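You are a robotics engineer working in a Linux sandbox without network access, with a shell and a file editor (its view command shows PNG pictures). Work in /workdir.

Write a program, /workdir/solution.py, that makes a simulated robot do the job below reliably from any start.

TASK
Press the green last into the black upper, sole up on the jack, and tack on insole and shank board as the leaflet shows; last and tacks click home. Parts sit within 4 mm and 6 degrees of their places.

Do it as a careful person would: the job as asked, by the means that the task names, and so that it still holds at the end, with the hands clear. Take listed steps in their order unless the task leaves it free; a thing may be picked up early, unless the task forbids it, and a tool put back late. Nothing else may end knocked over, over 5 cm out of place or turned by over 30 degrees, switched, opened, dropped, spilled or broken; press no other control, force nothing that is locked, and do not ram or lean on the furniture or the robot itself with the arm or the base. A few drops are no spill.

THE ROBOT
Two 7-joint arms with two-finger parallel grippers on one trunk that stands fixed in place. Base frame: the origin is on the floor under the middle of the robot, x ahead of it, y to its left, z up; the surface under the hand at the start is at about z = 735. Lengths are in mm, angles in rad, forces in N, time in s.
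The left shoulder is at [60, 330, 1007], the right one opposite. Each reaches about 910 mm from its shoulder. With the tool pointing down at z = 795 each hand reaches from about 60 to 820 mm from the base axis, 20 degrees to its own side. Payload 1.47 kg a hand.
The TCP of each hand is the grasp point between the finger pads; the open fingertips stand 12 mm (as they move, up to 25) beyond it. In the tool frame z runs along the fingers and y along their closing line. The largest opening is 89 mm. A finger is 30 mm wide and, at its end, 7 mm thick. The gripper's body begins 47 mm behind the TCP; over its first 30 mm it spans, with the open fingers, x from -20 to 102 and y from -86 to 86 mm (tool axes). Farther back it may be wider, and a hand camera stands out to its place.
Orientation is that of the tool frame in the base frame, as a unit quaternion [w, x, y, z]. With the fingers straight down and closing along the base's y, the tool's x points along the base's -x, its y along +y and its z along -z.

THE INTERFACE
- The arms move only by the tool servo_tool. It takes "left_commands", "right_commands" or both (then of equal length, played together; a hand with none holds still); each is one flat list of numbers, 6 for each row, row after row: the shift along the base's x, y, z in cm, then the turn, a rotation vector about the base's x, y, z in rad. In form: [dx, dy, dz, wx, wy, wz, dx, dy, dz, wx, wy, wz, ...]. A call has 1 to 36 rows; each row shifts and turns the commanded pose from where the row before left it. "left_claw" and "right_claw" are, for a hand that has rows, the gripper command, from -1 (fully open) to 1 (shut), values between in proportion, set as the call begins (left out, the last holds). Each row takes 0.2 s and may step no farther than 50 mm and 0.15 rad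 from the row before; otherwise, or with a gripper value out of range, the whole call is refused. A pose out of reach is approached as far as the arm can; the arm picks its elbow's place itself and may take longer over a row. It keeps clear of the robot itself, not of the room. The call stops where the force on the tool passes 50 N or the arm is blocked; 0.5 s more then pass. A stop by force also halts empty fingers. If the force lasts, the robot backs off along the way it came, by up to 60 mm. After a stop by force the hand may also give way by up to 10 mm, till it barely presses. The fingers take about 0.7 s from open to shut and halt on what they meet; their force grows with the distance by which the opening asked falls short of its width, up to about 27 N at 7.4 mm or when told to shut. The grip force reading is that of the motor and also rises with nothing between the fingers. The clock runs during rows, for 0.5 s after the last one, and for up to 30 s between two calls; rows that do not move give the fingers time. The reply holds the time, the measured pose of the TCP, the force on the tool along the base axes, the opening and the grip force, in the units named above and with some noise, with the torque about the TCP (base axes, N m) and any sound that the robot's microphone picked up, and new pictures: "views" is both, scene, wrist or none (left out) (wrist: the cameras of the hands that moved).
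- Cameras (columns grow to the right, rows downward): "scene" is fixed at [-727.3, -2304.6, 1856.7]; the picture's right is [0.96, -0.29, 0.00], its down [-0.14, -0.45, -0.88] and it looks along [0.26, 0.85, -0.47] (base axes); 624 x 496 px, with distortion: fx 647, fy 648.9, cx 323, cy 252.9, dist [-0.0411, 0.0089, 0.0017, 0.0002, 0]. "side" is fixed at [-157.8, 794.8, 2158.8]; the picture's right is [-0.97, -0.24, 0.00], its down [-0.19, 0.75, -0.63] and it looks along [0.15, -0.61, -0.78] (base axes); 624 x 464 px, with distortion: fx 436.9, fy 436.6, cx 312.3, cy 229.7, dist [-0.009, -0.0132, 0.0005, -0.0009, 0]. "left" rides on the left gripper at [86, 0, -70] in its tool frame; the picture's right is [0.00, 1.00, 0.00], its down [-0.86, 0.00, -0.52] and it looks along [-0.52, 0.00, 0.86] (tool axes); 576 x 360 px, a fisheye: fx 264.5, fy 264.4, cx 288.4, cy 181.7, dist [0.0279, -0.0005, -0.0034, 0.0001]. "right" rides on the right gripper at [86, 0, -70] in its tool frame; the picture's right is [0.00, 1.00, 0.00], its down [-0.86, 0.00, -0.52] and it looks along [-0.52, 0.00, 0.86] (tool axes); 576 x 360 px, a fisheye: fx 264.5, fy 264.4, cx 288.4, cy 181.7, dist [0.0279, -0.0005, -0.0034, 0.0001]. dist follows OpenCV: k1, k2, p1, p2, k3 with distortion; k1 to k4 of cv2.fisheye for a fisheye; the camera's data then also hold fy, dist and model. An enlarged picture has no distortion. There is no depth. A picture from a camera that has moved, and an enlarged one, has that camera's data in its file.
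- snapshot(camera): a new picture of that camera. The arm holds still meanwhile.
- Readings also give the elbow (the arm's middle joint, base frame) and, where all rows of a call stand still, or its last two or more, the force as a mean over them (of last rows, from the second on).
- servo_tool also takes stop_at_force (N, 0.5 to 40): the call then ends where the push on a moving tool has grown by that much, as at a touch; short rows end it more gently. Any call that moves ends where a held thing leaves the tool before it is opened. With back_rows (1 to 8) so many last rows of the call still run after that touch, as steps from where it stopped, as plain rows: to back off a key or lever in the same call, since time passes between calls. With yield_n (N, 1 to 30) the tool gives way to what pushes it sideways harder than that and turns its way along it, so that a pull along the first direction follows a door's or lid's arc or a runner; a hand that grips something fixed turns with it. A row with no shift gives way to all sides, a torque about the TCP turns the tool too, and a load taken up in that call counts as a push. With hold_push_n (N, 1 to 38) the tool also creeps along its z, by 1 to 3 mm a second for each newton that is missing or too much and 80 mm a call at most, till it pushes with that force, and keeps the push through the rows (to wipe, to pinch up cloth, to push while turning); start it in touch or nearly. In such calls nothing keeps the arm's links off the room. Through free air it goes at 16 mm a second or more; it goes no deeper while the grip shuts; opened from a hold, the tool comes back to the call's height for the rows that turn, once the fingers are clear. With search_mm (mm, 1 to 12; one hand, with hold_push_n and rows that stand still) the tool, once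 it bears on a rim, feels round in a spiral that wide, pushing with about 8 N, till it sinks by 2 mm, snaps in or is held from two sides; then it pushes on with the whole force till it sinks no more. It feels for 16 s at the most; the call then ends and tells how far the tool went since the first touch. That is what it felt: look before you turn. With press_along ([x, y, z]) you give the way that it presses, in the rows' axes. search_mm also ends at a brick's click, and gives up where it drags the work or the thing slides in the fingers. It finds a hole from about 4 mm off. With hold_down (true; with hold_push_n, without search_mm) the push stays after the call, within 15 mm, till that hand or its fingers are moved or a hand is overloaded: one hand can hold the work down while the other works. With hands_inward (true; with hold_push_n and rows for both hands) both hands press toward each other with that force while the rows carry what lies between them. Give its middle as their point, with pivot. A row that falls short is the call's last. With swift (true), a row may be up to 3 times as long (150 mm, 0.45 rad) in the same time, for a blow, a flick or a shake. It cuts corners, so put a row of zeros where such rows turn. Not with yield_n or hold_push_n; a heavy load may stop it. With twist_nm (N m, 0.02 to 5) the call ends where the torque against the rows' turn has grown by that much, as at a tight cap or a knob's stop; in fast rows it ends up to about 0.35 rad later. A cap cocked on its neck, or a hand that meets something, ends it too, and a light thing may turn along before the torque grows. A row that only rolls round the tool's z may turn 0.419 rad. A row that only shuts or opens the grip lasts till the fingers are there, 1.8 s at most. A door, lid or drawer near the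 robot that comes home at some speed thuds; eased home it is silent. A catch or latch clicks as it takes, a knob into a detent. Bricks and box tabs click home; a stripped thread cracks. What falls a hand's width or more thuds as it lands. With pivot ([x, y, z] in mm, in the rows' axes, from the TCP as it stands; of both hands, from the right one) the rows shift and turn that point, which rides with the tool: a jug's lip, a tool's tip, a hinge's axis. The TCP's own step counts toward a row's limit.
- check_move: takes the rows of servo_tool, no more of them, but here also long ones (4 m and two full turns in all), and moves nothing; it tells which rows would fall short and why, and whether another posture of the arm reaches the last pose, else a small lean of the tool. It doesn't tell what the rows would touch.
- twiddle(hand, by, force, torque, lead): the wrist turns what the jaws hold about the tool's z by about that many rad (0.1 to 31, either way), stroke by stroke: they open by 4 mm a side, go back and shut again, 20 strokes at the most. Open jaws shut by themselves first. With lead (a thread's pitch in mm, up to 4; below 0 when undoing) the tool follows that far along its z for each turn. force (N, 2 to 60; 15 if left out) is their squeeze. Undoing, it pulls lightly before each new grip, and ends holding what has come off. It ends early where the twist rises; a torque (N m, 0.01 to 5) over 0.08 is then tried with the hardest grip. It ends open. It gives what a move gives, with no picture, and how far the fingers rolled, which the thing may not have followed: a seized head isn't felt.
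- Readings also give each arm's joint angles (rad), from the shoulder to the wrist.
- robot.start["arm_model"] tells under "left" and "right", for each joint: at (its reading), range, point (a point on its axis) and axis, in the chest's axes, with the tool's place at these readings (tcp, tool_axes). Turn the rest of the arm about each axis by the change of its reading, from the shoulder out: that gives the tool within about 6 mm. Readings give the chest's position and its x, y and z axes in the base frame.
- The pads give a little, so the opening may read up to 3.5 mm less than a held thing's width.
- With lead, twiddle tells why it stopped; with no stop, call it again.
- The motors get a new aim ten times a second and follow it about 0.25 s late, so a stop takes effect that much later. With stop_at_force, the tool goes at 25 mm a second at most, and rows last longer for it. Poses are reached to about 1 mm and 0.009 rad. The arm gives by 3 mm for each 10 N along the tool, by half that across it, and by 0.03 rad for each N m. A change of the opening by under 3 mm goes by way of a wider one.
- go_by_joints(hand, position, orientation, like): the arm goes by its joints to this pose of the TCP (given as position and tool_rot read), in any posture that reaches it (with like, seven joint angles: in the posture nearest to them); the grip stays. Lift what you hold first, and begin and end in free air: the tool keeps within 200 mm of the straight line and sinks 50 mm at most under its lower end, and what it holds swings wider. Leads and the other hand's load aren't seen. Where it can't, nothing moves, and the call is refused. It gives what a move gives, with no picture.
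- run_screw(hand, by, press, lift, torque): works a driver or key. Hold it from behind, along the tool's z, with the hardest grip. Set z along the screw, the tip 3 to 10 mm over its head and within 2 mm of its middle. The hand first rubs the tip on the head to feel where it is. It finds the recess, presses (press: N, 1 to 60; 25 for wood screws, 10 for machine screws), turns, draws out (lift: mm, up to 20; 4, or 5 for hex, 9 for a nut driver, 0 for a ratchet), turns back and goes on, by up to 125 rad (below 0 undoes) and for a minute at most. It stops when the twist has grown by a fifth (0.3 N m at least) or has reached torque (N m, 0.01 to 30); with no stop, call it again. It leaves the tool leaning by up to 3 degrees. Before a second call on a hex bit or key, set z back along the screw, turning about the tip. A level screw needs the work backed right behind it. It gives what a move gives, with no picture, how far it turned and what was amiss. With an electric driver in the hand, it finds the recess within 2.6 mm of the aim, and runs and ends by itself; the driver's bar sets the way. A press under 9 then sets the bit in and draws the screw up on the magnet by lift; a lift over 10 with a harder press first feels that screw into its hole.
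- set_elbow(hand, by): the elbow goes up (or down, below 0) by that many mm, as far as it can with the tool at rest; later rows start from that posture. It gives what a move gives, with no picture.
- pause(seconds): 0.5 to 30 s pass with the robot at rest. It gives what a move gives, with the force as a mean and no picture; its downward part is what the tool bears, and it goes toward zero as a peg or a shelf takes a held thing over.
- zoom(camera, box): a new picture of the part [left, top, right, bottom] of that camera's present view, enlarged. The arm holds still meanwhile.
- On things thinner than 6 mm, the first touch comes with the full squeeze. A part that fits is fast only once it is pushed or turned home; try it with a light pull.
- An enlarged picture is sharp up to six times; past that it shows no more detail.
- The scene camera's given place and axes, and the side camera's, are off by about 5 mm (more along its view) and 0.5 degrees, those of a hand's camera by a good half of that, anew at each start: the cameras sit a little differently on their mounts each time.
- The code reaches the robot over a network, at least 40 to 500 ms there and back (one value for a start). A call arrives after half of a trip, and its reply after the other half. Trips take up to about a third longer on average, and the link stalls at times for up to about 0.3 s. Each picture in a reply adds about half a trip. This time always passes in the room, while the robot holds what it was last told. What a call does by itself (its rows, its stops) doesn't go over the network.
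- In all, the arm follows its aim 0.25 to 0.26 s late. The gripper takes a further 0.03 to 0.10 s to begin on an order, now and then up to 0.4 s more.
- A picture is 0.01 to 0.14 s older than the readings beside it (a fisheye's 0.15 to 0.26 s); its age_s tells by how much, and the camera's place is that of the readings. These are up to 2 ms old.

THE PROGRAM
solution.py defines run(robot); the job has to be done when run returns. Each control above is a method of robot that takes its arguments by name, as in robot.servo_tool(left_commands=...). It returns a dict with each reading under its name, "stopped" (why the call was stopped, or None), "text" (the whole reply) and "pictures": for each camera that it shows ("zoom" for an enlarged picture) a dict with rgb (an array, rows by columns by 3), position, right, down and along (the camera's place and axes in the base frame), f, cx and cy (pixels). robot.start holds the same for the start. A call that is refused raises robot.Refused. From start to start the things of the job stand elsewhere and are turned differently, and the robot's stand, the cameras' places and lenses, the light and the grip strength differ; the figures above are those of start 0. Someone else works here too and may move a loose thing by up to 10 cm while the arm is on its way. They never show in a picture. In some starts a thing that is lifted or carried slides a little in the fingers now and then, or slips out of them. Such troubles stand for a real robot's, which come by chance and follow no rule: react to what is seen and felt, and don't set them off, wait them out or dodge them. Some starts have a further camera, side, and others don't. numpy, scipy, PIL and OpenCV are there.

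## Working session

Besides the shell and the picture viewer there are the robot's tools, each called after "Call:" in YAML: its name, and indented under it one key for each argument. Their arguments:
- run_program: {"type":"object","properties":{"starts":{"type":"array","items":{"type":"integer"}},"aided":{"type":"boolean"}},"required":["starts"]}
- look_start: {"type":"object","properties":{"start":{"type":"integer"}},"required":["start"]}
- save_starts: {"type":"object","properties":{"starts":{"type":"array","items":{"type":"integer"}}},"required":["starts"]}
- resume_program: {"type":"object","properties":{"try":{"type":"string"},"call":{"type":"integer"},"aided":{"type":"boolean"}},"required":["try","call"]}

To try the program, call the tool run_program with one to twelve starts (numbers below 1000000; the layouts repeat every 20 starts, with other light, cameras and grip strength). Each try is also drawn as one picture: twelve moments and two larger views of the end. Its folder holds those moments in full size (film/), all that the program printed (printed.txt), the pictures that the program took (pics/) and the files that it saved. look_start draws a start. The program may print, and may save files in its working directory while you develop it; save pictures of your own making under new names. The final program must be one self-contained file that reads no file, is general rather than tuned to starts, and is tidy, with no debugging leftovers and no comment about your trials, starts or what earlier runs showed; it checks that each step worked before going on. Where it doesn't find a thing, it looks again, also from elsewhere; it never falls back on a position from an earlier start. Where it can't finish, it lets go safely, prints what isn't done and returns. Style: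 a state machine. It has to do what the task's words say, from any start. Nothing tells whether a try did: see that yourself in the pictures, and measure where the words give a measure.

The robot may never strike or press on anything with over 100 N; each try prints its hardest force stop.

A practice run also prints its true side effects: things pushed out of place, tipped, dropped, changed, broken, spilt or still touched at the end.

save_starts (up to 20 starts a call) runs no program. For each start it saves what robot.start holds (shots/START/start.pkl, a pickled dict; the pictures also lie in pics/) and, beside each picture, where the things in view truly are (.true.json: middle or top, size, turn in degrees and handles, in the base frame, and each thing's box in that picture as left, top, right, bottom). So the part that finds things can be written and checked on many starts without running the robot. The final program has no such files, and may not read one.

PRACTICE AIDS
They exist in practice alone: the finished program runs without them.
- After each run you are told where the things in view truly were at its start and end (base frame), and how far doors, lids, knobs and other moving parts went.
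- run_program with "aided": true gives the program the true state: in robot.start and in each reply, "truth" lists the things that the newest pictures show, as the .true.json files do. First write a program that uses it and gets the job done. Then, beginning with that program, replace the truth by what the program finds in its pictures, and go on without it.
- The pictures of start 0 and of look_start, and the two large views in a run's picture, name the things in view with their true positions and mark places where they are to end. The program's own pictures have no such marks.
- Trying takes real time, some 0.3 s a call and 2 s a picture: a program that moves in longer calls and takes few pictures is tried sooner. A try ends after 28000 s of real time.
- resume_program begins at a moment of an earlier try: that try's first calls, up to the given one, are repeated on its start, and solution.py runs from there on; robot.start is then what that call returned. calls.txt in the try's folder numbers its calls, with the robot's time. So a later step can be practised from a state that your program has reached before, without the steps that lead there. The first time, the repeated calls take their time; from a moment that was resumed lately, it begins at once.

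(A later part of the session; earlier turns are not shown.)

```bash
cd /workdir && ls && wc -l src/*
```

```text
bak
dev
pics
runs
shots
solution.py
src
start0
tab.py
tmp
  145 src/10_geometry.py
  156 src/20_shapes.py
  169 src/21_sight.py
   29 src/22_tables.py
   39 src/22b_obstacles.py
   95 src/23_parts.py
  204 src/24_finding.py
   50 src/25_hand.py
  344 src/30_arm.py
   30 src/35_cell.py
   49 src/38_grips.py
  664 src/40_job.py
 1974 total
```

```bash
cd /workdir && cat src/40_job*
```

```text
# ---------------------------------------------------------------- the job

State = enum.Enum("State", """SURVEY CALIBRATE NEXT PICK_SHOE TURN_SHOE SEAT_SHOE CHECK_UPPER PRESS_LAST PICK_SHEET LAY_SHEET
                              CHECK_SHEET FIND_TACK PICK_TACK MOVE_TACK DRIVE_TACK PRESS_TACK INSPECT RECOVER
                              GIVE_UP DONE""")

STRAYS = Tack("clearing of the jack", 0, 0)  # tacks that lie where the shoe would cover them are first laid aside
PARTS = (UPPER, LAST, INSOLE, SHANK, *TACKS)
ABOVE = [(0, 0), (12, 180), (25, 180)]
PATIENCE = 10  # troubles with one part before giving up


class Job:
    """Each state is a method that returns the next state, or raises Trouble, which leads to RECOVER."""

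    def __init__(self, robot):
        self.cell = Cell(robot)
        self.left, self.right = self.cell.arms
        self.blocks = self.cell.blocks
        self.todo = [STRAYS, *PARTS]
        self.troubles = collections.Counter()
        self.uncalibrated = [self.right, self.left]
        self.views, self.rounds, self.heads, self.seen = [], 0, [], {}
        self.jack = self.jack_view = self.plan = self.seat = self.tack = None

    def run(self):
        state = State.SURVEY
        while state is not State.DONE:
            try:
                state = getattr(self, state.name.lower())()
            except Exception as trouble:  # whatever goes wrong, the hands must end up safe
                print(f"{state.name}: {trouble}")
                state = State.DONE if state is State.GIVE_UP else State.RECOVER

    @property
    def part(self):
        return self.todo[0] if self.todo else None

    @property
    def holder(self):
        return next((arm for arm in self.cell.arms if arm.grip), None)

    @property
    def placed(self):
        """The parts that are on the jack once the present one is."""
        return [part for part in PARTS if part not in self.todo[1:]]

    @property
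    def latches(self):
        """How many things should have clicked home by the end of the present step."""
        return sum(part is LAST or part in TACKS for part in self.placed)

    def finished(self):
        print(f"done: {self.todo.pop(0).name}")
        return State.NEXT

    def next(self):
        if self.jack is None:
            return State.SURVEY
        if self.uncalibrated:
            return State.CALIBRATE
        if self.part is None:
            return State.INSPECT
        return {Shoe: State.PICK_SHOE, Sheet: State.PICK_SHEET, Tack: State.FIND_TACK}[type(self.part)]

    # -- looking round

    def look_round(self):
        """Wide views of the bench, from other places each time."""
        shift = np.array([(0, 0, 0), (-70, 50, 0), (50, -60, 0)][self.rounds % 3])
        self.rounds, views = self.rounds + 1, []
        for arm in self.cell.arms:
            arm.park()
            arm.claw(OPEN)
        for arm, places in ((self.left, ((450, 400, 0), (680, 280, 25), (480, 170, 0))),
                            (self.right, ((450, -280, 0), (680, -120, 25), (480, -30, 0)))):
            for x, y, tilt in places:
                target = shift + [x, y, BENCH]
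                if arm.aim(target, 400, [(tilt, 180), (tilt + 15, 180)]):
                    views.append(arm.picture(target, 400))
            arm.park()
        self.views, self.plan = views, Plan(views, np.array([560, 0, BENCH]), 620, 4.0)
        self.spot_heads()

    def spot_heads(self):
        """Notes the spots in the wide views that may be tacks, but not those printed on a leaflet."""
        spots = []
        for view in self.views:
            for pixel, mask in find_heads(view, BENCH):
                spot, around = self.under(view, pixel), cv2.dilate(np.uint8(mask), disc(10)) > mask
                if paint(view, "mat")[around].mean() > 0.4 or not any(b.shades(spot) for b in self.blocks["leaflets"]):
                    spots.append((np.linalg.norm(pixel - view.centre), spot))
        self.heads = []
        for _, spot in sorted(spots, key=first):
            if all(np.linalg.norm(spot - other) > 15 for other in self.heads):
                self.heads.append(spot)

    def under(self, view, pixel):
        """Where the head of a tack is that shows at this pixel: on the shoe's sole or else on the bench."""
        if self.seat is not None:
            spot = view.on_plane(pixel, self.seat.p + 11 * Z)
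            if cv2.pointPolygonTest(np.float32(INSOLE.outline), tuple((self.seat.inv @ spot)[:2]), True) > -6:
                return spot
        return view.on_plane(pixel, (BENCH + 10) * Z)

    def leads(self, pattern, level, least):
        """The poses at which the wide views show something like the pattern, best first."""
        if not self.views:
            self.look_round()
        found = [pattern.search(view, view.on_plane(view.centre, level * Z), 320) for view in self.views]
        poses = []
        for score, pose in sorted(found, key=first, reverse=True):
            if score > least and all(pose.off(other)[0] > 40 for other in poses):
                poses.append(pose)
        return poses

    def places(self, part):
        """Where to look for a shoe or a sheet: first where it was last seen, then by the wide views."""
        if part in self.seen:
            yield self.seen.pop(part)
        if isinstance(part, Sheet):
            yield from self.leads(part.pattern, BENCH + RAILS + THICK, 0.55)
        else:
            yield from (pose for pose in self.leads(part.pattern, BENCH, 0.4) if pose.off(self.jack)[0] > 45)

    def survey(self):
        """Finds the jack and what stands in the arms' way. Till then the bench is taken to be full of things."""
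        self.blocks["bench"] = [Block(Pose(), (150, 1100), (-1000, 1000), (0, BENCH + 90))]
        self.blocks["leaflets"] = [Block(Pose(BENCH * Z), (540, 1100), (-1000, 1000), (0, 270), LEAN)]
        for rough in self.leads(JACK, BENCH, 0.45):
            self.blocks["leaflets"] = self.plan.leaflets(rough.p[0] + 130) or self.blocks["leaflets"]
            view = self.left.look(rough.p, 170, 300, ABOVE)[0]
            score, jack = JACK.search(view, rough.p, 25, heading(rough.R[:, 0]), 12)
            if score > 0.55:
                break
        else:
            raise Trouble("the jack is not in sight")
        self.jack, self.jack_view = jack, view
        self.blocks.update(jack_blocks(jack))
        self.spot_heads()
        for shoe in (UPPER, LAST):
            for rough in itertools.islice(self.places(shoe), 1):
                self.seen[shoe] = rough
                self.blocks[shoe] = shoe.blocks(shoe.resting(rough.p, heading(rough.R[:, 0]), 180))
        self.blocks["bench"] = [Block(Pose(), (150, 1100), (-1000, 1000), (0, BENCH + 25))]
        self.left.park()
        return State.NEXT

    def calibrate(self):
        """Learns how a camera sits on its hand, from the holes of the two sheets seen from many sides."""
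        arm, sheets = self.uncalibrated[0], {}
        for sheet in (INSOLE, SHANK):
            for rough in itertools.islice(self.places(sheet), 1):
                self.seen[sheet], sheets[sheet] = rough, []
        if INSOLE not in sheets:
            raise Trouble("the insole is not in sight")
        target = self.seen[INSOLE] @ [-10, -35, 0]
        for tilt, azimuth, distance, roll in ((0, 0, 300, 0), (35, 90, 240, 0), (30, 135, 240, 70), (35, 180, 240, -60),
                                              (30, -90, 240, 0), (0, 0, 200, 0), (25, 0, 240, 0)):
            directions = [(tilt, azimuth * arm.side), (tilt - 12, azimuth * arm.side)]
            if arm.aim(target, distance, directions, rolls=arm.side * np.array([roll, roll / 2, 30, -30])):
                view = arm.picture(target, 125)
                for sheet, sightings in sheets.items():
                    rough = self.seen[sheet]
                    score, pose = sheet.pattern.best(view, rough.p, 20, 1.5, [heading(rough.R[:, 0])])
                    sightings += sight_holes([view], pose, sheet.holes, 5) if score > 0.55 else []
        arm.park()
        sheets = {sheet: sightings for sheet, sightings in sheets.items() if len(sightings) >= 3 * len(sheet.holes)}
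        if INSOLE not in sheets:
            raise Trouble("the insole's holes were seen too seldom")
        mount, miss = fit_mount(list(sheets.values()), [self.seen[sheet] for sheet in sheets])
        if miss > 0.5:
            raise Trouble(f"the views of the {arm.name} camera do not agree")
        self.uncalibrated.pop(0).mount = mount
        if arm is self.left:
            self.jack_view.pose = self.jack_view.given @ mount
            self.jack = JACK.search(self.jack_view, self.jack.p, 12, heading(self.jack.R[:, 0]), 6)[1]
            self.blocks.update(jack_blocks(self.jack))
        return State.NEXT

    # -- upper and last

    def find_shoe(self, shoe):
        for rough in self.places(shoe):
            arm = self.cell.nearer(rough.p)[0]
            arm.other.park()
            views = arm.look(np.r_[rough.p[:2], BENCH + 35], 170, 310, ABOVE,
                             [(40, 90 * arm.side), (28, 90 * arm.side)], [(40, 180), (28, 180), (30, 135 * arm.side)])
            agree, pose = fit_lying_shoe(shoe, views, rough)
            if agree > 0.7:
                self.blocks[shoe] = shoe.blocks(pose)
                return pose
        raise Trouble(f"the {shoe.name} is not where it was seen")

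    def measure_shoe(self, arm, *directions):
        """Fits the shoe in a hand to views from the other one, of which the first shows its profile."""
        shoe, held = arm.grip.part, arm.grip.held
        views = arm.other.look(arm.pose @ held @ shoe.solid.middle, 165, 300, *directions)
        swung = [arm.pose @ Pose(R=turn(Y, swing)) @ held for swing in range(-78, 79, 6)]
        guesses = arm.pose @ held, max(match_shoe(shoe, views[0], swung, 25), key=first)[1]
        agree, pose = max((fit_shape(shoe.solid, views, guess, [8, 8, 8, 5, 5, 5]) for guess in guesses), key=first)
        if agree < 0.55 or len(views) < 2:
            raise Trouble(f"the {shoe.name} cannot be made out in the {arm.name} hand")
        arm.grip = arm.grip._replace(held=arm.pose.inv @ pose)

    def pick_shoe(self):
        """A shoe that stands on its sole is taken by the left hand, to be turned over."""
        shoe = self.part
        pose = self.find_shoe(shoe)
        if pose.R[2, 2] > 0.9:
            arm, tools = self.left, [pose @ shoe.give @ Pose(R=turn(Z, end) @ DOWNWARD) for end in (0, 180)]
        else:
            raise Trouble(f"the {shoe.name} lies on its side")
        arm.other.park()
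        tool = next((t for t in tools if arm.reaches(t.shifted(70 * Z), 8) is not None), None)
        if tool is None:
            raise Trouble(f"the {shoe.name} is out of reach")
        arm.claw(OPEN)
        arm.travel(tool.shifted(70 * Z))
        agree, now = fit_shape(shoe.solid, [arm.picture(pose.p, 170)], pose, [4, 4, 0.3, 0.3, 0.3, 3], reach=(8, 4, 3))
        if agree < 0.45 or now.off(pose)[0] > 6:
            raise Trouble(f"the {shoe.name} has been moved")
        if arm.feel(tool, 6, step=8):
            raise Trouble(f"the fingers met something on their way to the {shoe.name}")
        arm.take(shoe, pose, 0)
        del self.blocks[shoe]
        arm.rise(120)
        return State.TURN_SHOE

    def turn_shoe(self):
        """The left hand holds the shoe out on its side, and the right one takes it by the sole."""
        shoe, giver, taker = self.part, self.left, self.right
        source = giver.grip.source
        offers = [Pose([x, y, z], turn(X, -90)) for z in (960, 990) for y in (source.p[1] - 70, 90, 30)
                  for x in (np.clip(source.p[0], 420, 520), 470)]
        for offer in offers:
            if (giver.reaches(offer @ giver.grip.held.inv, 20) is not None
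                    and all(taker.posture(offer @ Pose(shoe.take - back * Z)) is not None for back in (0, 90))):
                break
        else:
            raise Trouble(f"there is no room to turn the {shoe.name} over")
        giver.carry(offer @ giver.grip.held.inv)
        taker.claw(OPEN)
        self.measure_shoe(giver, [(25, -90), (38, -90)], [(75, -90), (62, -90), (70, -120)])
        if (giver.pose @ giver.grip.held).off(offer)[1] > 5:
            giver.glide(offer @ giver.grip.held.inv, step=15, swing=0.06)
        pose = giver.pose @ giver.grip.held
        tool = pose @ Pose(shoe.take)
        taker.travel(tool @ Pose(-80 * Z))
        if taker.feel(tool, 6, step=8):
            raise Trouble(f"the right hand met the {shoe.name} too soon")
        taker.take(shoe, pose, 0, source)
        giver.release(OPEN)
        giver.glide(giver.pose @ Pose(-110 * Z), step=25)
        giver.park()
        return State.SEAT_SHOE

    def seat_shoe(self):
        """Lowers the upper onto the jack, or the last into the upper till the fingers meet its rim."""
        shoe, arm, goal = self.part, self.right, self.jack @ SHOE_ON_JACK
        arm.carry(goal.shifted(120 * Z) @ arm.grip.held.inv)
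        self.measure_shoe(arm, [(80, 90), (68, 90)], [(50, 90), (50, 120)])
        tool = goal @ arm.grip.held.inv
        arm.glide(tool.shifted(110 * Z), step=15, swing=0.06)
        arm.trim(tool.shifted(110 * Z))
        arm.feel(tool.shifted(-4 * Z), 4, step=6)
        if arm.pose.p[2] - tool.p[2] > (8 if shoe is UPPER else 32):
            raise Trouble(f"the {shoe.name} met something {arm.pose.p[2] - tool.p[2]:.0f} mm over its seat")
        arm.release(OPEN)
        self.blocks["shoe"] = UPPER.blocks(goal)
        arm.rise(70)
        return State.CHECK_UPPER if shoe is UPPER else State.PRESS_LAST

    def check_upper(self):
        goal = self.jack @ SHOE_ON_JACK
        self.right.park()
        views = self.left.look(goal @ [0, 0, 30], 165, 300, [(55, 90), (45, 120)], ABOVE)
        agree, pose = fit_shape(UPPER.solid, views, goal, [5, 5, 3, 3, 3, 3])
        far, turned = pose.off(goal)
        if agree < 0.55 or far > 6 or turned > 6:
            raise Trouble("the upper does not sit on the jack")
        return self.finished()

    def measure_holes(self, holes, pose):
        """The pose of the last or of a sheet on it, by its holes: seen from above and from the left."""
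        target = pose @ [-10, 0, 0]
        views = self.right.look(target, 105, 220, ABOVE) + self.left.look(target, 105, 260, [(50, 90), (50, 120), (60, 90)])
        pose = fit_holes(sight_holes(views, pose, holes, 9), pose, len(holes) + 1, rise=4, tilt=1.5)
        if pose is None:
            raise Trouble(f"the holes of the {self.part.name} do not show where they should")
        return pose

    def press_home(self, seat):
        """Presses with shut fingers on the tacks and on the sole, till all that should have clicked home has."""
        sole = THICK * sum(isinstance(part, Sheet) for part in self.placed)
        spots = [tack.hole + HEAD * Z for tack in TACKS[::-1] if tack in self.placed]
        for spot in spots + [np.array([x, 0, sole]) for x in (-47, -66, 40, -66)]:
< truncated lines 300-367 >
...     if leeway < 12 and np.linalg.norm((pose @ sheet.holes - goal @ sheet.holes)[:, :2], axis=1).max() < 0.7:
                break
            arm.trim(goal.shifted(4 * Z) @ held.inv)
        arm.release(arm.gap + 12)
        arm.rise(60)
        arm.claw(OPEN)
        return State.CHECK_SHEET

    def check_sheet(self):
        sheet, goal = self.part, self.seat @ self.part.on_seat
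        self.press_home(self.seat)
        pose = self.measure_holes(sheet.holes, goal)
        miss = np.linalg.norm((pose @ sheet.holes - goal @ sheet.holes)[:, :2], axis=1).max()
        if miss > 2.5:
            self.seen[sheet] = pose
            raise Trouble(f"the {sheet.name} lies {miss:.1f} mm off")
        return self.finished()

    # -- tacks

    def driven(self, spot):
        return any(np.linalg.norm(self.seat @ tack.hole + HEAD / 2 * Z - spot) < 11 for tack in TACKS if tack not in self.todo)

    def by_jack(self, spots, margin=0):
        return self.blocks["plate"][0].distance(np.atleast_2d(spots)) < 40 + margin

    def loose_heads(self):
        """The spots that may be loose tacks; while the jack is being cleared, only those close to it."""
        return [p for p in self.heads if not self.driven(p) and (self.part is not STRAYS or self.by_jack(p))]

    def find_tack(self):
        """Looks closely at one spot: from above, which also shows what stands round the tack, and from its side."""
        if self.part is STRAYS and self.views and not self.loose_heads():
            return self.finished()
        if not (self.views and self.loose_heads()):
            self.look_round()
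            if not self.loose_heads() and self.part is not STRAYS:
                raise Trouble("no loose tack is in sight")
            return State.FIND_TACK
        spot = self.loose_heads()[0]
        self.heads = [p for p in self.heads if p is not spot]
        self.blocks.pop("relief", None)
        for arm in self.cell.nearer(spot):
            arm.other.park()
            arm.claw(OPEN)
            if arm.aim(spot, 230, ABOVE):
                break
        else:
            return State.FIND_TACK
        wide = arm.picture(spot, 135)
        head = find_head(wide, spot, 70)
        if head is None:
            return State.FIND_TACK
        spot = wide.on_plane(head[0], spot)
        if angle(wide.pose.p - spot, Z) > 8 and arm.aim(spot, 230, ABOVE):
            wide = arm.picture(spot, 135)
        above, plan = arm.picture(spot, 42), Plan([wide], np.r_[spot[:2], BENCH], 130, 0.6)
        screened = {a: plan.screen(a) + plan.screen(a + 180) / 2 + abs(a - 120 * arm.side) / 1000 for a in range(-180, 180, 45)}
        for azimuth in sorted(screened, key=screened.get)[:5]:
            if arm.aim(spot, 230, [(30, azimuth)]):
                tack = fit_tack([above, arm.picture(spot, 48)], spot, 22)
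                if tack is not None and not self.driven(tack @ SPOOL.middle):
                    break
        else:
            return State.FIND_TACK
        floor = (tack @ SPOOL.middle)[2] - FLANGE
        if floor < BENCH + 4:
            floor, self.blocks["relief"] = BENCH, plan.relief(wide, tack, on_mat=True)
        elif self.blocks["plate"][0].distance(tack.p[None])[0] < 10:
            floor = BENCH + PLATE if floor < BENCH + 30 else floor
        elif floor < BENCH + 30 and not stands(tack):
            self.blocks["relief"] = plan.relief(wide, tack, on_mat=False)
        self.tack = tack, floor
        return State.PICK_TACK

    def room_for(self, tool, opening, floor=BENCH, without=()):
        """How far the hand stays from everything but the floor under its fingertips."""
        points = tool @ hand_points(int(opening))
        without = [*without, *(name for name, over in (("bench", -9), ("plate", 9), ("shoe", 99)) if floor > BENCH + over)]
        room = self.cell.distance(points[points[:, 2] < floor + 26], without).min()
        return room if room < 1 else self.cell.distance(points, without).min()

    def choose_way(self, tack, floor):
        """The best grip for which there is room, with the arm for it and its posture over the tack; or None.

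        After troubles the choice is a little random, so that the same one is not made over and over.
        """
        def cost(way):
            return way.cost - 10 * (way.ready and self.part is not STRAYS) + np.random.rand() * self.troubles[self.part] / 3

        best = np.inf, None
        for least, way in sorted(((cost(way), way) for way in tack_ways(tack, floor)), key=first):
            if least >= best[0]:
                break
            room = self.room_for(way.tool, way.opening, floor)
            room = room if room < 1.2 else min(room, self.room_for(way.tool, way.width, floor) + 0.5, 4)
            found = room >= 1.2 and least + 4 - room < best[0] and self.hover([way.tool])
            if found:
                best = least + 4 - room, (way, *found)
        return best[1]

    def hover(self, tools):
        """An arm that can be at these poses and above them, with its posture over the first; or None."""
        for arm in self.cell.nearer(tools[0].p):
            joints = arm.posture(tools[0].shifted(70 * Z))
            if joints is not None and arm.follow(tools, joints):
                return arm, joints
        return None

    def pick_tack(self):
        """Takes the tack so that it can be driven or, failing that, so that it can be laid somewhere better."""
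        tack, floor = self.tack
        choice, middle = self.choose_way(tack, floor), tack @ SPOOL.middle
        if choice is None:
            raise Trouble("the fingers cannot get at the tack")
        way, arm, joints = choice
        arm.other.park()
        arm.claw(way.opening)
        arm.travel(way.tool.shifted(70 * Z), joints)
        arm.glide(way.tool.shifted(26 * Z), step=15)
        arm.trim(way.tool.shifted(26 * Z))
        sight = np.linspace(middle, arm.pose @ CAMERA.p, 40)[3:]
        if self.cell.distance(sight, ["bench", "shoe"]).min() > 1 and not find_head(arm.picture(middle, 25), middle, 6):
            raise Trouble("the tack has been moved")
        self.blocks.pop("relief", None)
        if stands(tack):
            arm.feel(way.tool, 2, step=3)
        elif arm.feel(way.tool.shifted(-2.5 * Z), 2, step=3):
            arm.rise(0.5 + tip_reach(way.width) - tip_reach(way.opening))
        if arm.pose.p[2] > way.tool.p[2] + 4.5:
            raise Trouble("the fingers met something on their way to the tack")
        arm.take(self.part, tack, 0)
        if way.ready:
            arm.grip.held.p[1] = 0
        arm.rise(30, step=10)
        arm.rise(90)
        self.heads = [p for p in self.heads if np.linalg.norm((p - middle)[:2]) > 14]
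        return State.DRIVE_TACK if way.ready and self.part is not STRAYS else State.MOVE_TACK

    def bare_spots(self, near):
        """Places on the mat for a tack, best first: roomy, within easy reach and near to a point."""
        room = ndimage.distance_transform_edt(self.plan.mat) * self.plan.grain
        spots, room = self.plan.points[room > 22] + FLANGE * Z, room[room > 22]
        room = np.min([room, self.cell.distance(spots, ["bench"]) - 10, cdist(spots, self.heads + [near]).min(1) - 15], axis=0)
        far = np.maximum(np.abs(np.linalg.norm(spots[:, :2], axis=1) - 540) - 180, 0)
        worth = np.minimum(room, 42) - np.linalg.norm(spots - near, axis=1) / 30 - far / 6
        worth[(room < 22) | self.by_jack(spots, 8)] = -np.inf
        while np.isfinite(worth).any():
            spot = spots[worth.argmax()]
            worth[np.linalg.norm(spots - spot, axis=1) < 25] = -np.inf
            yield spot

    def move_tack(self):
        """Lays the tack on a bare part of the bench, turned so that it can be taken ready for driving."""
        arm = self.holder
        held, source = arm.grip.held, arm.grip.source
        for spot, yaw in itertools.product(itertools.islice(self.bare_spots(source.p), 60), (180, 135, 225, 90, 270)):
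            tack = tack_pose(spot, turn(Z, yaw) @ X)
            R = turn(Z, yaw - heading(source.R[:, 0])) @ (source @ held.inv).R
            tool = Pose(np.r_[(tack.p - R @ held.p)[:2], BENCH - (arm.skin(1) @ R[2]).min()], R)
            again = next(tack_ways(tack, BENCH)).tool
            if (min(self.room_for(tool, arm.gap + 14), self.room_for(again, 26, without=(UPPER, LAST))) > 8
                    and arm.posture(tool) is not None and arm.reaches(tool.shifted(50 * Z), 10) is not None
                    and self.hover([again])):
                break
        else:
            raise Trouble("there is no bare place for the tack")
        arm.carry(tool.shifted(max(50, arm.pose.p[2] - tool.p[2]) * Z))
        arm.glide(tool.shifted(20 * Z), step=20)
        arm.set_down(tool.shifted(-3 * Z), arm.gap + 14)
        self.heads.insert(0, spot)
        self.troubles[self.part] += 0.5
        return State.FIND_TACK if self.troubles[self.part] < PATIENCE else State.GIVE_UP

    def drive_tack(self):
        """Brings the pin over its hole, as both cameras see them, and pushes the tack home."""
        arm, expected = self.holder, self.seat @ self.part.hole
        held, hole, aim = arm.grip.held, expected, expected
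        upright = held.R[2, 0] > 0.7

        def over(spot, height):
            return Pose(spot + height * Z - R @ (held @ (PIN * X)), R)

        arm.other.park()
        for azimuth in arm.side * (np.array([0, 20, -20, 40, -40]) + (20 if upright else 90)):
            R = pin_down(held, azimuth)
            joints = arm.reaches(over(hole, 50), 12)
            if joints is not None and arm.follow([over(hole, -PIN)], joints):
                break
        else:
            raise Trouble("the hand cannot get over the hole")
        arm.carry(over(hole, 50), joints)
        sides = [sorted((azimuth + by, azimuth - by), key=lambda a: np.cos(np.radians(a))) for by in (115, 135, 90, 60)]
        arm.glide(over(hole, 18), step=15)
        if not arm.other.aim(hole + 10 * Z, 210, [(tilt, a) for tilt in (60, 50) for pair in sides for a in pair]):
            raise Trouble("the other camera cannot get a view of the hole")
        arm.feel(over(hole, 7), 2, step=3)
        for _ in range(5):
            views = [arm.picture(hole + 12 * Z, 24), arm.other.picture(hole + 12 * Z, 26)]
            held = fit_held_tack(views, arm.pose, held)
            pixels = [find_hole(view, hole, 4.5) for view in views]
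            if held is None or any(pixel is None for pixel in pixels):
                raise Trouble("the pin or its hole cannot be made out")
            hole = triangulate(views, pixels)
            aim = hole + np.clip((expected - hole) / 2, -0.8, 0.8) * [1, 1, 0]
            askew = angle(arm.pose.R @ held.R[:, 0], -Z)
            if askew > 20:
                raise Trouble("the tack has turned in the fingers")
            if askew < 6 and np.linalg.norm((arm.pose @ held @ (PIN * X) - aim)[:2]) < 0.7:
                break
            R = R if askew < 6 else pin_down(held, azimuth)
            arm.trim(over(aim, 6))
        self.sink(arm, arm.pose.shifted((over(aim, -PIN).p[2] - arm.pose.p[2]) * Z), heading(expected - hole))
        self.seat = self.seat.shifted((arm.pose @ held @ (PIN * X) - expected) * [1, 1, 0])
        arm.release(28)
        arm.glide(arm.pose @ Pose(-45 * Z), step=15)
        arm.rise(50)
        self.blocks[self.part] = [Block(Pose(hole), (-7, 7), (-7, 7), (0, 18))]
        return State.PRESS_TACK

    def sink(self, arm, home, toward):
        """Pushes the tack down to its home. Where the pin is stopped it feels for the hole round about."""
        ring = [turn(Z, toward + by) @ X * 1.7 for by in (0, 60, -60, 120, -120, 180)]
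        for shift in ring + [0 * X]:
            arm.feel(arm.pose.shifted((home.p[2] - 2 - arm.pose.p[2]) * Z), 4, step=2.5)
            short = arm.pose.p[2] - home.p[2]
            if short < 5:
                return arm.press(arm.pose.shifted(-(short + 7) * Z), self.latches)
            arm.rise(3)
            arm.trim(home.shifted(shift + (short + 3) * Z))
        raise Trouble("the pin does not find its hole")

    def misplaced(self, tacks):
        """Those of these tacks whose heads are not seen sitting on their sheet."""
        self.left.park()
        views = self.right.look(self.seat @ [-10, 0, 10], 115, 240, ABOVE, [(45, -90), (40, -135), (40, 180)])
        self.right.park()

        def sits(middle):
            heads = [find_head(view, middle, 14) for view in views]
            return len(views) > 1 and all(heads) and np.linalg.norm(triangulate(views, [h[0] for h in heads]) - middle) < 5

        return [tack for tack in tacks if not sits(self.seat @ tack.hole + HEAD / 2 * Z)]

    def press_tack(self):
        """A tack that has clicked is home. One that has not is pressed on its head and then looked at."""
        self.press_home(self.seat)
        if self.cell.clicks < self.latches and self.misplaced([self.part]):
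            del self.blocks[self.part]
            raise Trouble(f"the {self.part.name} has not gone home")
        return self.finished()

    # -- the end

    def inspect(self):
        """Sees that the tacks' heads sit on their sheets, and takes the hands away."""
        self.press_home(self.seat)
        misplaced = self.misplaced(TACKS)
        if misplaced and self.cell.clicks < self.latches:
            self.todo = misplaced
            raise Trouble("a tack has come out")
        print(f"{self.cell.clicks} of {self.latches} clicks heard, {len(TACKS) - len(misplaced)} tacks seen in their places")
        return State.DONE

    def recover(self):
        """Draws the hands back. A hand that still holds its part tries again; otherwise the part is looked for anew."""
        self.troubles[self.part] += 1
        self.blocks.pop("relief", None)
        if self.troubles[self.part] > PATIENCE:
            return State.GIVE_UP
        for arm in self.cell.arms:
            if not arm.grip or not arm.holds():
                arm.withdraw()
        arm = self.holder
        if arm is None:
            self.views, self.seen = [], {}
            return State.NEXT
        arm.rise(40)
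        arm.other.park()
        if isinstance(self.part, Shoe):
            return State.TURN_SHOE if arm is self.left else State.SEAT_SHOE
        return State.LAY_SHEET if isinstance(self.part, Sheet) else State.MOVE_TACK

    def give_up(self):
        """Puts down what is held where it was taken, and says what is left."""
        print("not done:", ", ".join(part.name for part in self.todo) or "the last look")
        for arm in self.cell.arms:
            if arm.grip:
                R = frame(arm.pose.R[:, 0], -Z) if arm.pose.R[2, 2] < -0.5 else DOWNWARD
                tool = Pose(np.r_[arm.grip.source.p[:2], BENCH + 20], R)
                arm.travel(tool.shifted(170 * Z))
                arm.set_down(tool, OPEN)
            arm.park()
        return State.DONE


def run(robot):
    Job(robot).run()
```

```bash
cd /workdir && sed -n 296,372p src/40_job.py
```

```text
        """Presses with shut fingers on the tacks and on the sole, till all that should have clicked home has."""
        sole = THICK * sum(isinstance(part, Sheet) for part in self.placed)
        spots = [tack.hole + HEAD * Z for tack in TACKS[::-1] if tack in self.placed]
        for spot in spots + [np.array([x, 0, sole]) for x in (-47, -66, 40, -66)]:
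            if self.cell.clicks >= self.latches:
                break
            tool = seat @ Pose(spot + tip_reach(0) * Z, DOWNWARD)
            arm = next((arm for arm in (self.right, self.left) if arm.posture(tool) is not None), self.right)
            arm.other.park()
            arm.claw(0)
            arm.carry(tool.shifted(50 * Z))
            arm.press(tool.shifted(-12 * Z), self.latches)
            arm.glide(tool.shifted(60 * Z), step=20)
        for arm in self.cell.arms:
            arm.claw(OPEN)

    def press_last(self):
        seat = self.jack @ SEAT_ON_JACK
        self.press_home(seat)
        self.seat = self.measure_holes(LAST_HOLES, seat)
        if self.cell.clicks < self.latches and self.seat.p[2] > seat.p[2] + 2:
            raise Trouble("the last has not gone home")
        return self.finished()

    # -- insole and shank board

    def find_sheet(self, sheet):
        for rough in self.places(sheet):
            views = self.right.look(rough @ sheet.points.mean(0), 145, 260, ABOVE, [(30, -90), (30, 180), (30, -135)])
            score, pose = sheet.pattern.search(views[0], rough.p, 30, heading(rough.R[:, 0]), 12)
            sightings = sight_holes(views, pose, sheet.holes, 10) if score > 0.6 else []
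            pose = fit_holes(sightings, pose, len(sheet.holes) + 1, rise=15, tilt=2)
            if pose is not None:
                return pose
        raise Trouble(f"the {sheet.name} is not where it was seen")

    def pick_sheet(self):
        """Takes the sheet by its edges with a light squeeze, the fingertips a little below it."""
        sheet, arm = self.part, self.right
        pose = self.find_sheet(sheet)
        tool = pose @ Pose([sheet.GRIP, sheet.centre, tip_reach(sheet.width) - THICK - 2.5], DOWNWARD)
        arm.claw(sheet.width + 16)
        arm.travel(tool.shifted(60 * Z))
        arm.glide(tool.shifted(14 * Z), step=15)
        if find_hole(arm.picture(pose.p, 22), pose.p, 3) is None:
            raise Trouble(f"the {sheet.name} has been moved")
        if not arm.feel(tool, 2, step=3):
            arm.trim(tool)
        elif arm.pose.p[2] > tool.p[2] + 4:
            raise Trouble(f"the fingers met something on their way to the {sheet.name}")
        arm.take(sheet, pose, sheet.width - 5)
        arm.rise(30, step=10)
        arm.rise(max(40, self.seat.p[2] + 60 - arm.pose.p[2] + tip_reach(arm.gap)), step=30)
        return State.LAY_SHEET

    def lay_sheet(self):
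        """Brings the sheet's holes over those of the last and lets go, the fingertips just clear of the shoe."""
        sheet, arm, goal = self.part, self.right, self.seat @ self.part.on_seat
        held = arm.grip.held
        arm.carry(goal.shifted(45 * Z) @ held.inv)
        self.left.aim(goal @ [-10, 0, 0], 260, [(55, 90), (55, 120), (65, 90)])
        arm.glide(goal.shifted(16 * Z) @ held.inv, step=15)
        for leeway in (12, 3, 3, 3):
            pose = arm.pose @ held
            sightings = sight_holes([self.left.picture(pose @ [-10, 0, 0], 105)], pose, sheet.holes, leeway)
            for hole in sheet.holes[:2]:
                sightings += sight_holes([arm.picture(pose @ hole, 16 + leeway)], pose, [hole], leeway)
            pose = fit_holes(sightings, pose, 3, rise=2, tilt=2)
            if pose is None:
                raise Trouble(f"the {sheet.name} cannot be made out in the hand")
            held = arm.pose.inv @ pose
            if leeway < 12 and np.linalg.norm((pose @ sheet.holes - goal @ sheet.holes)[:, :2], axis=1).max() < 0.7:
                break
            arm.trim(goal.shifted(4 * Z) @ held.inv)
        arm.release(arm.gap + 12)
        arm.rise(60)
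        arm.claw(OPEN)
```

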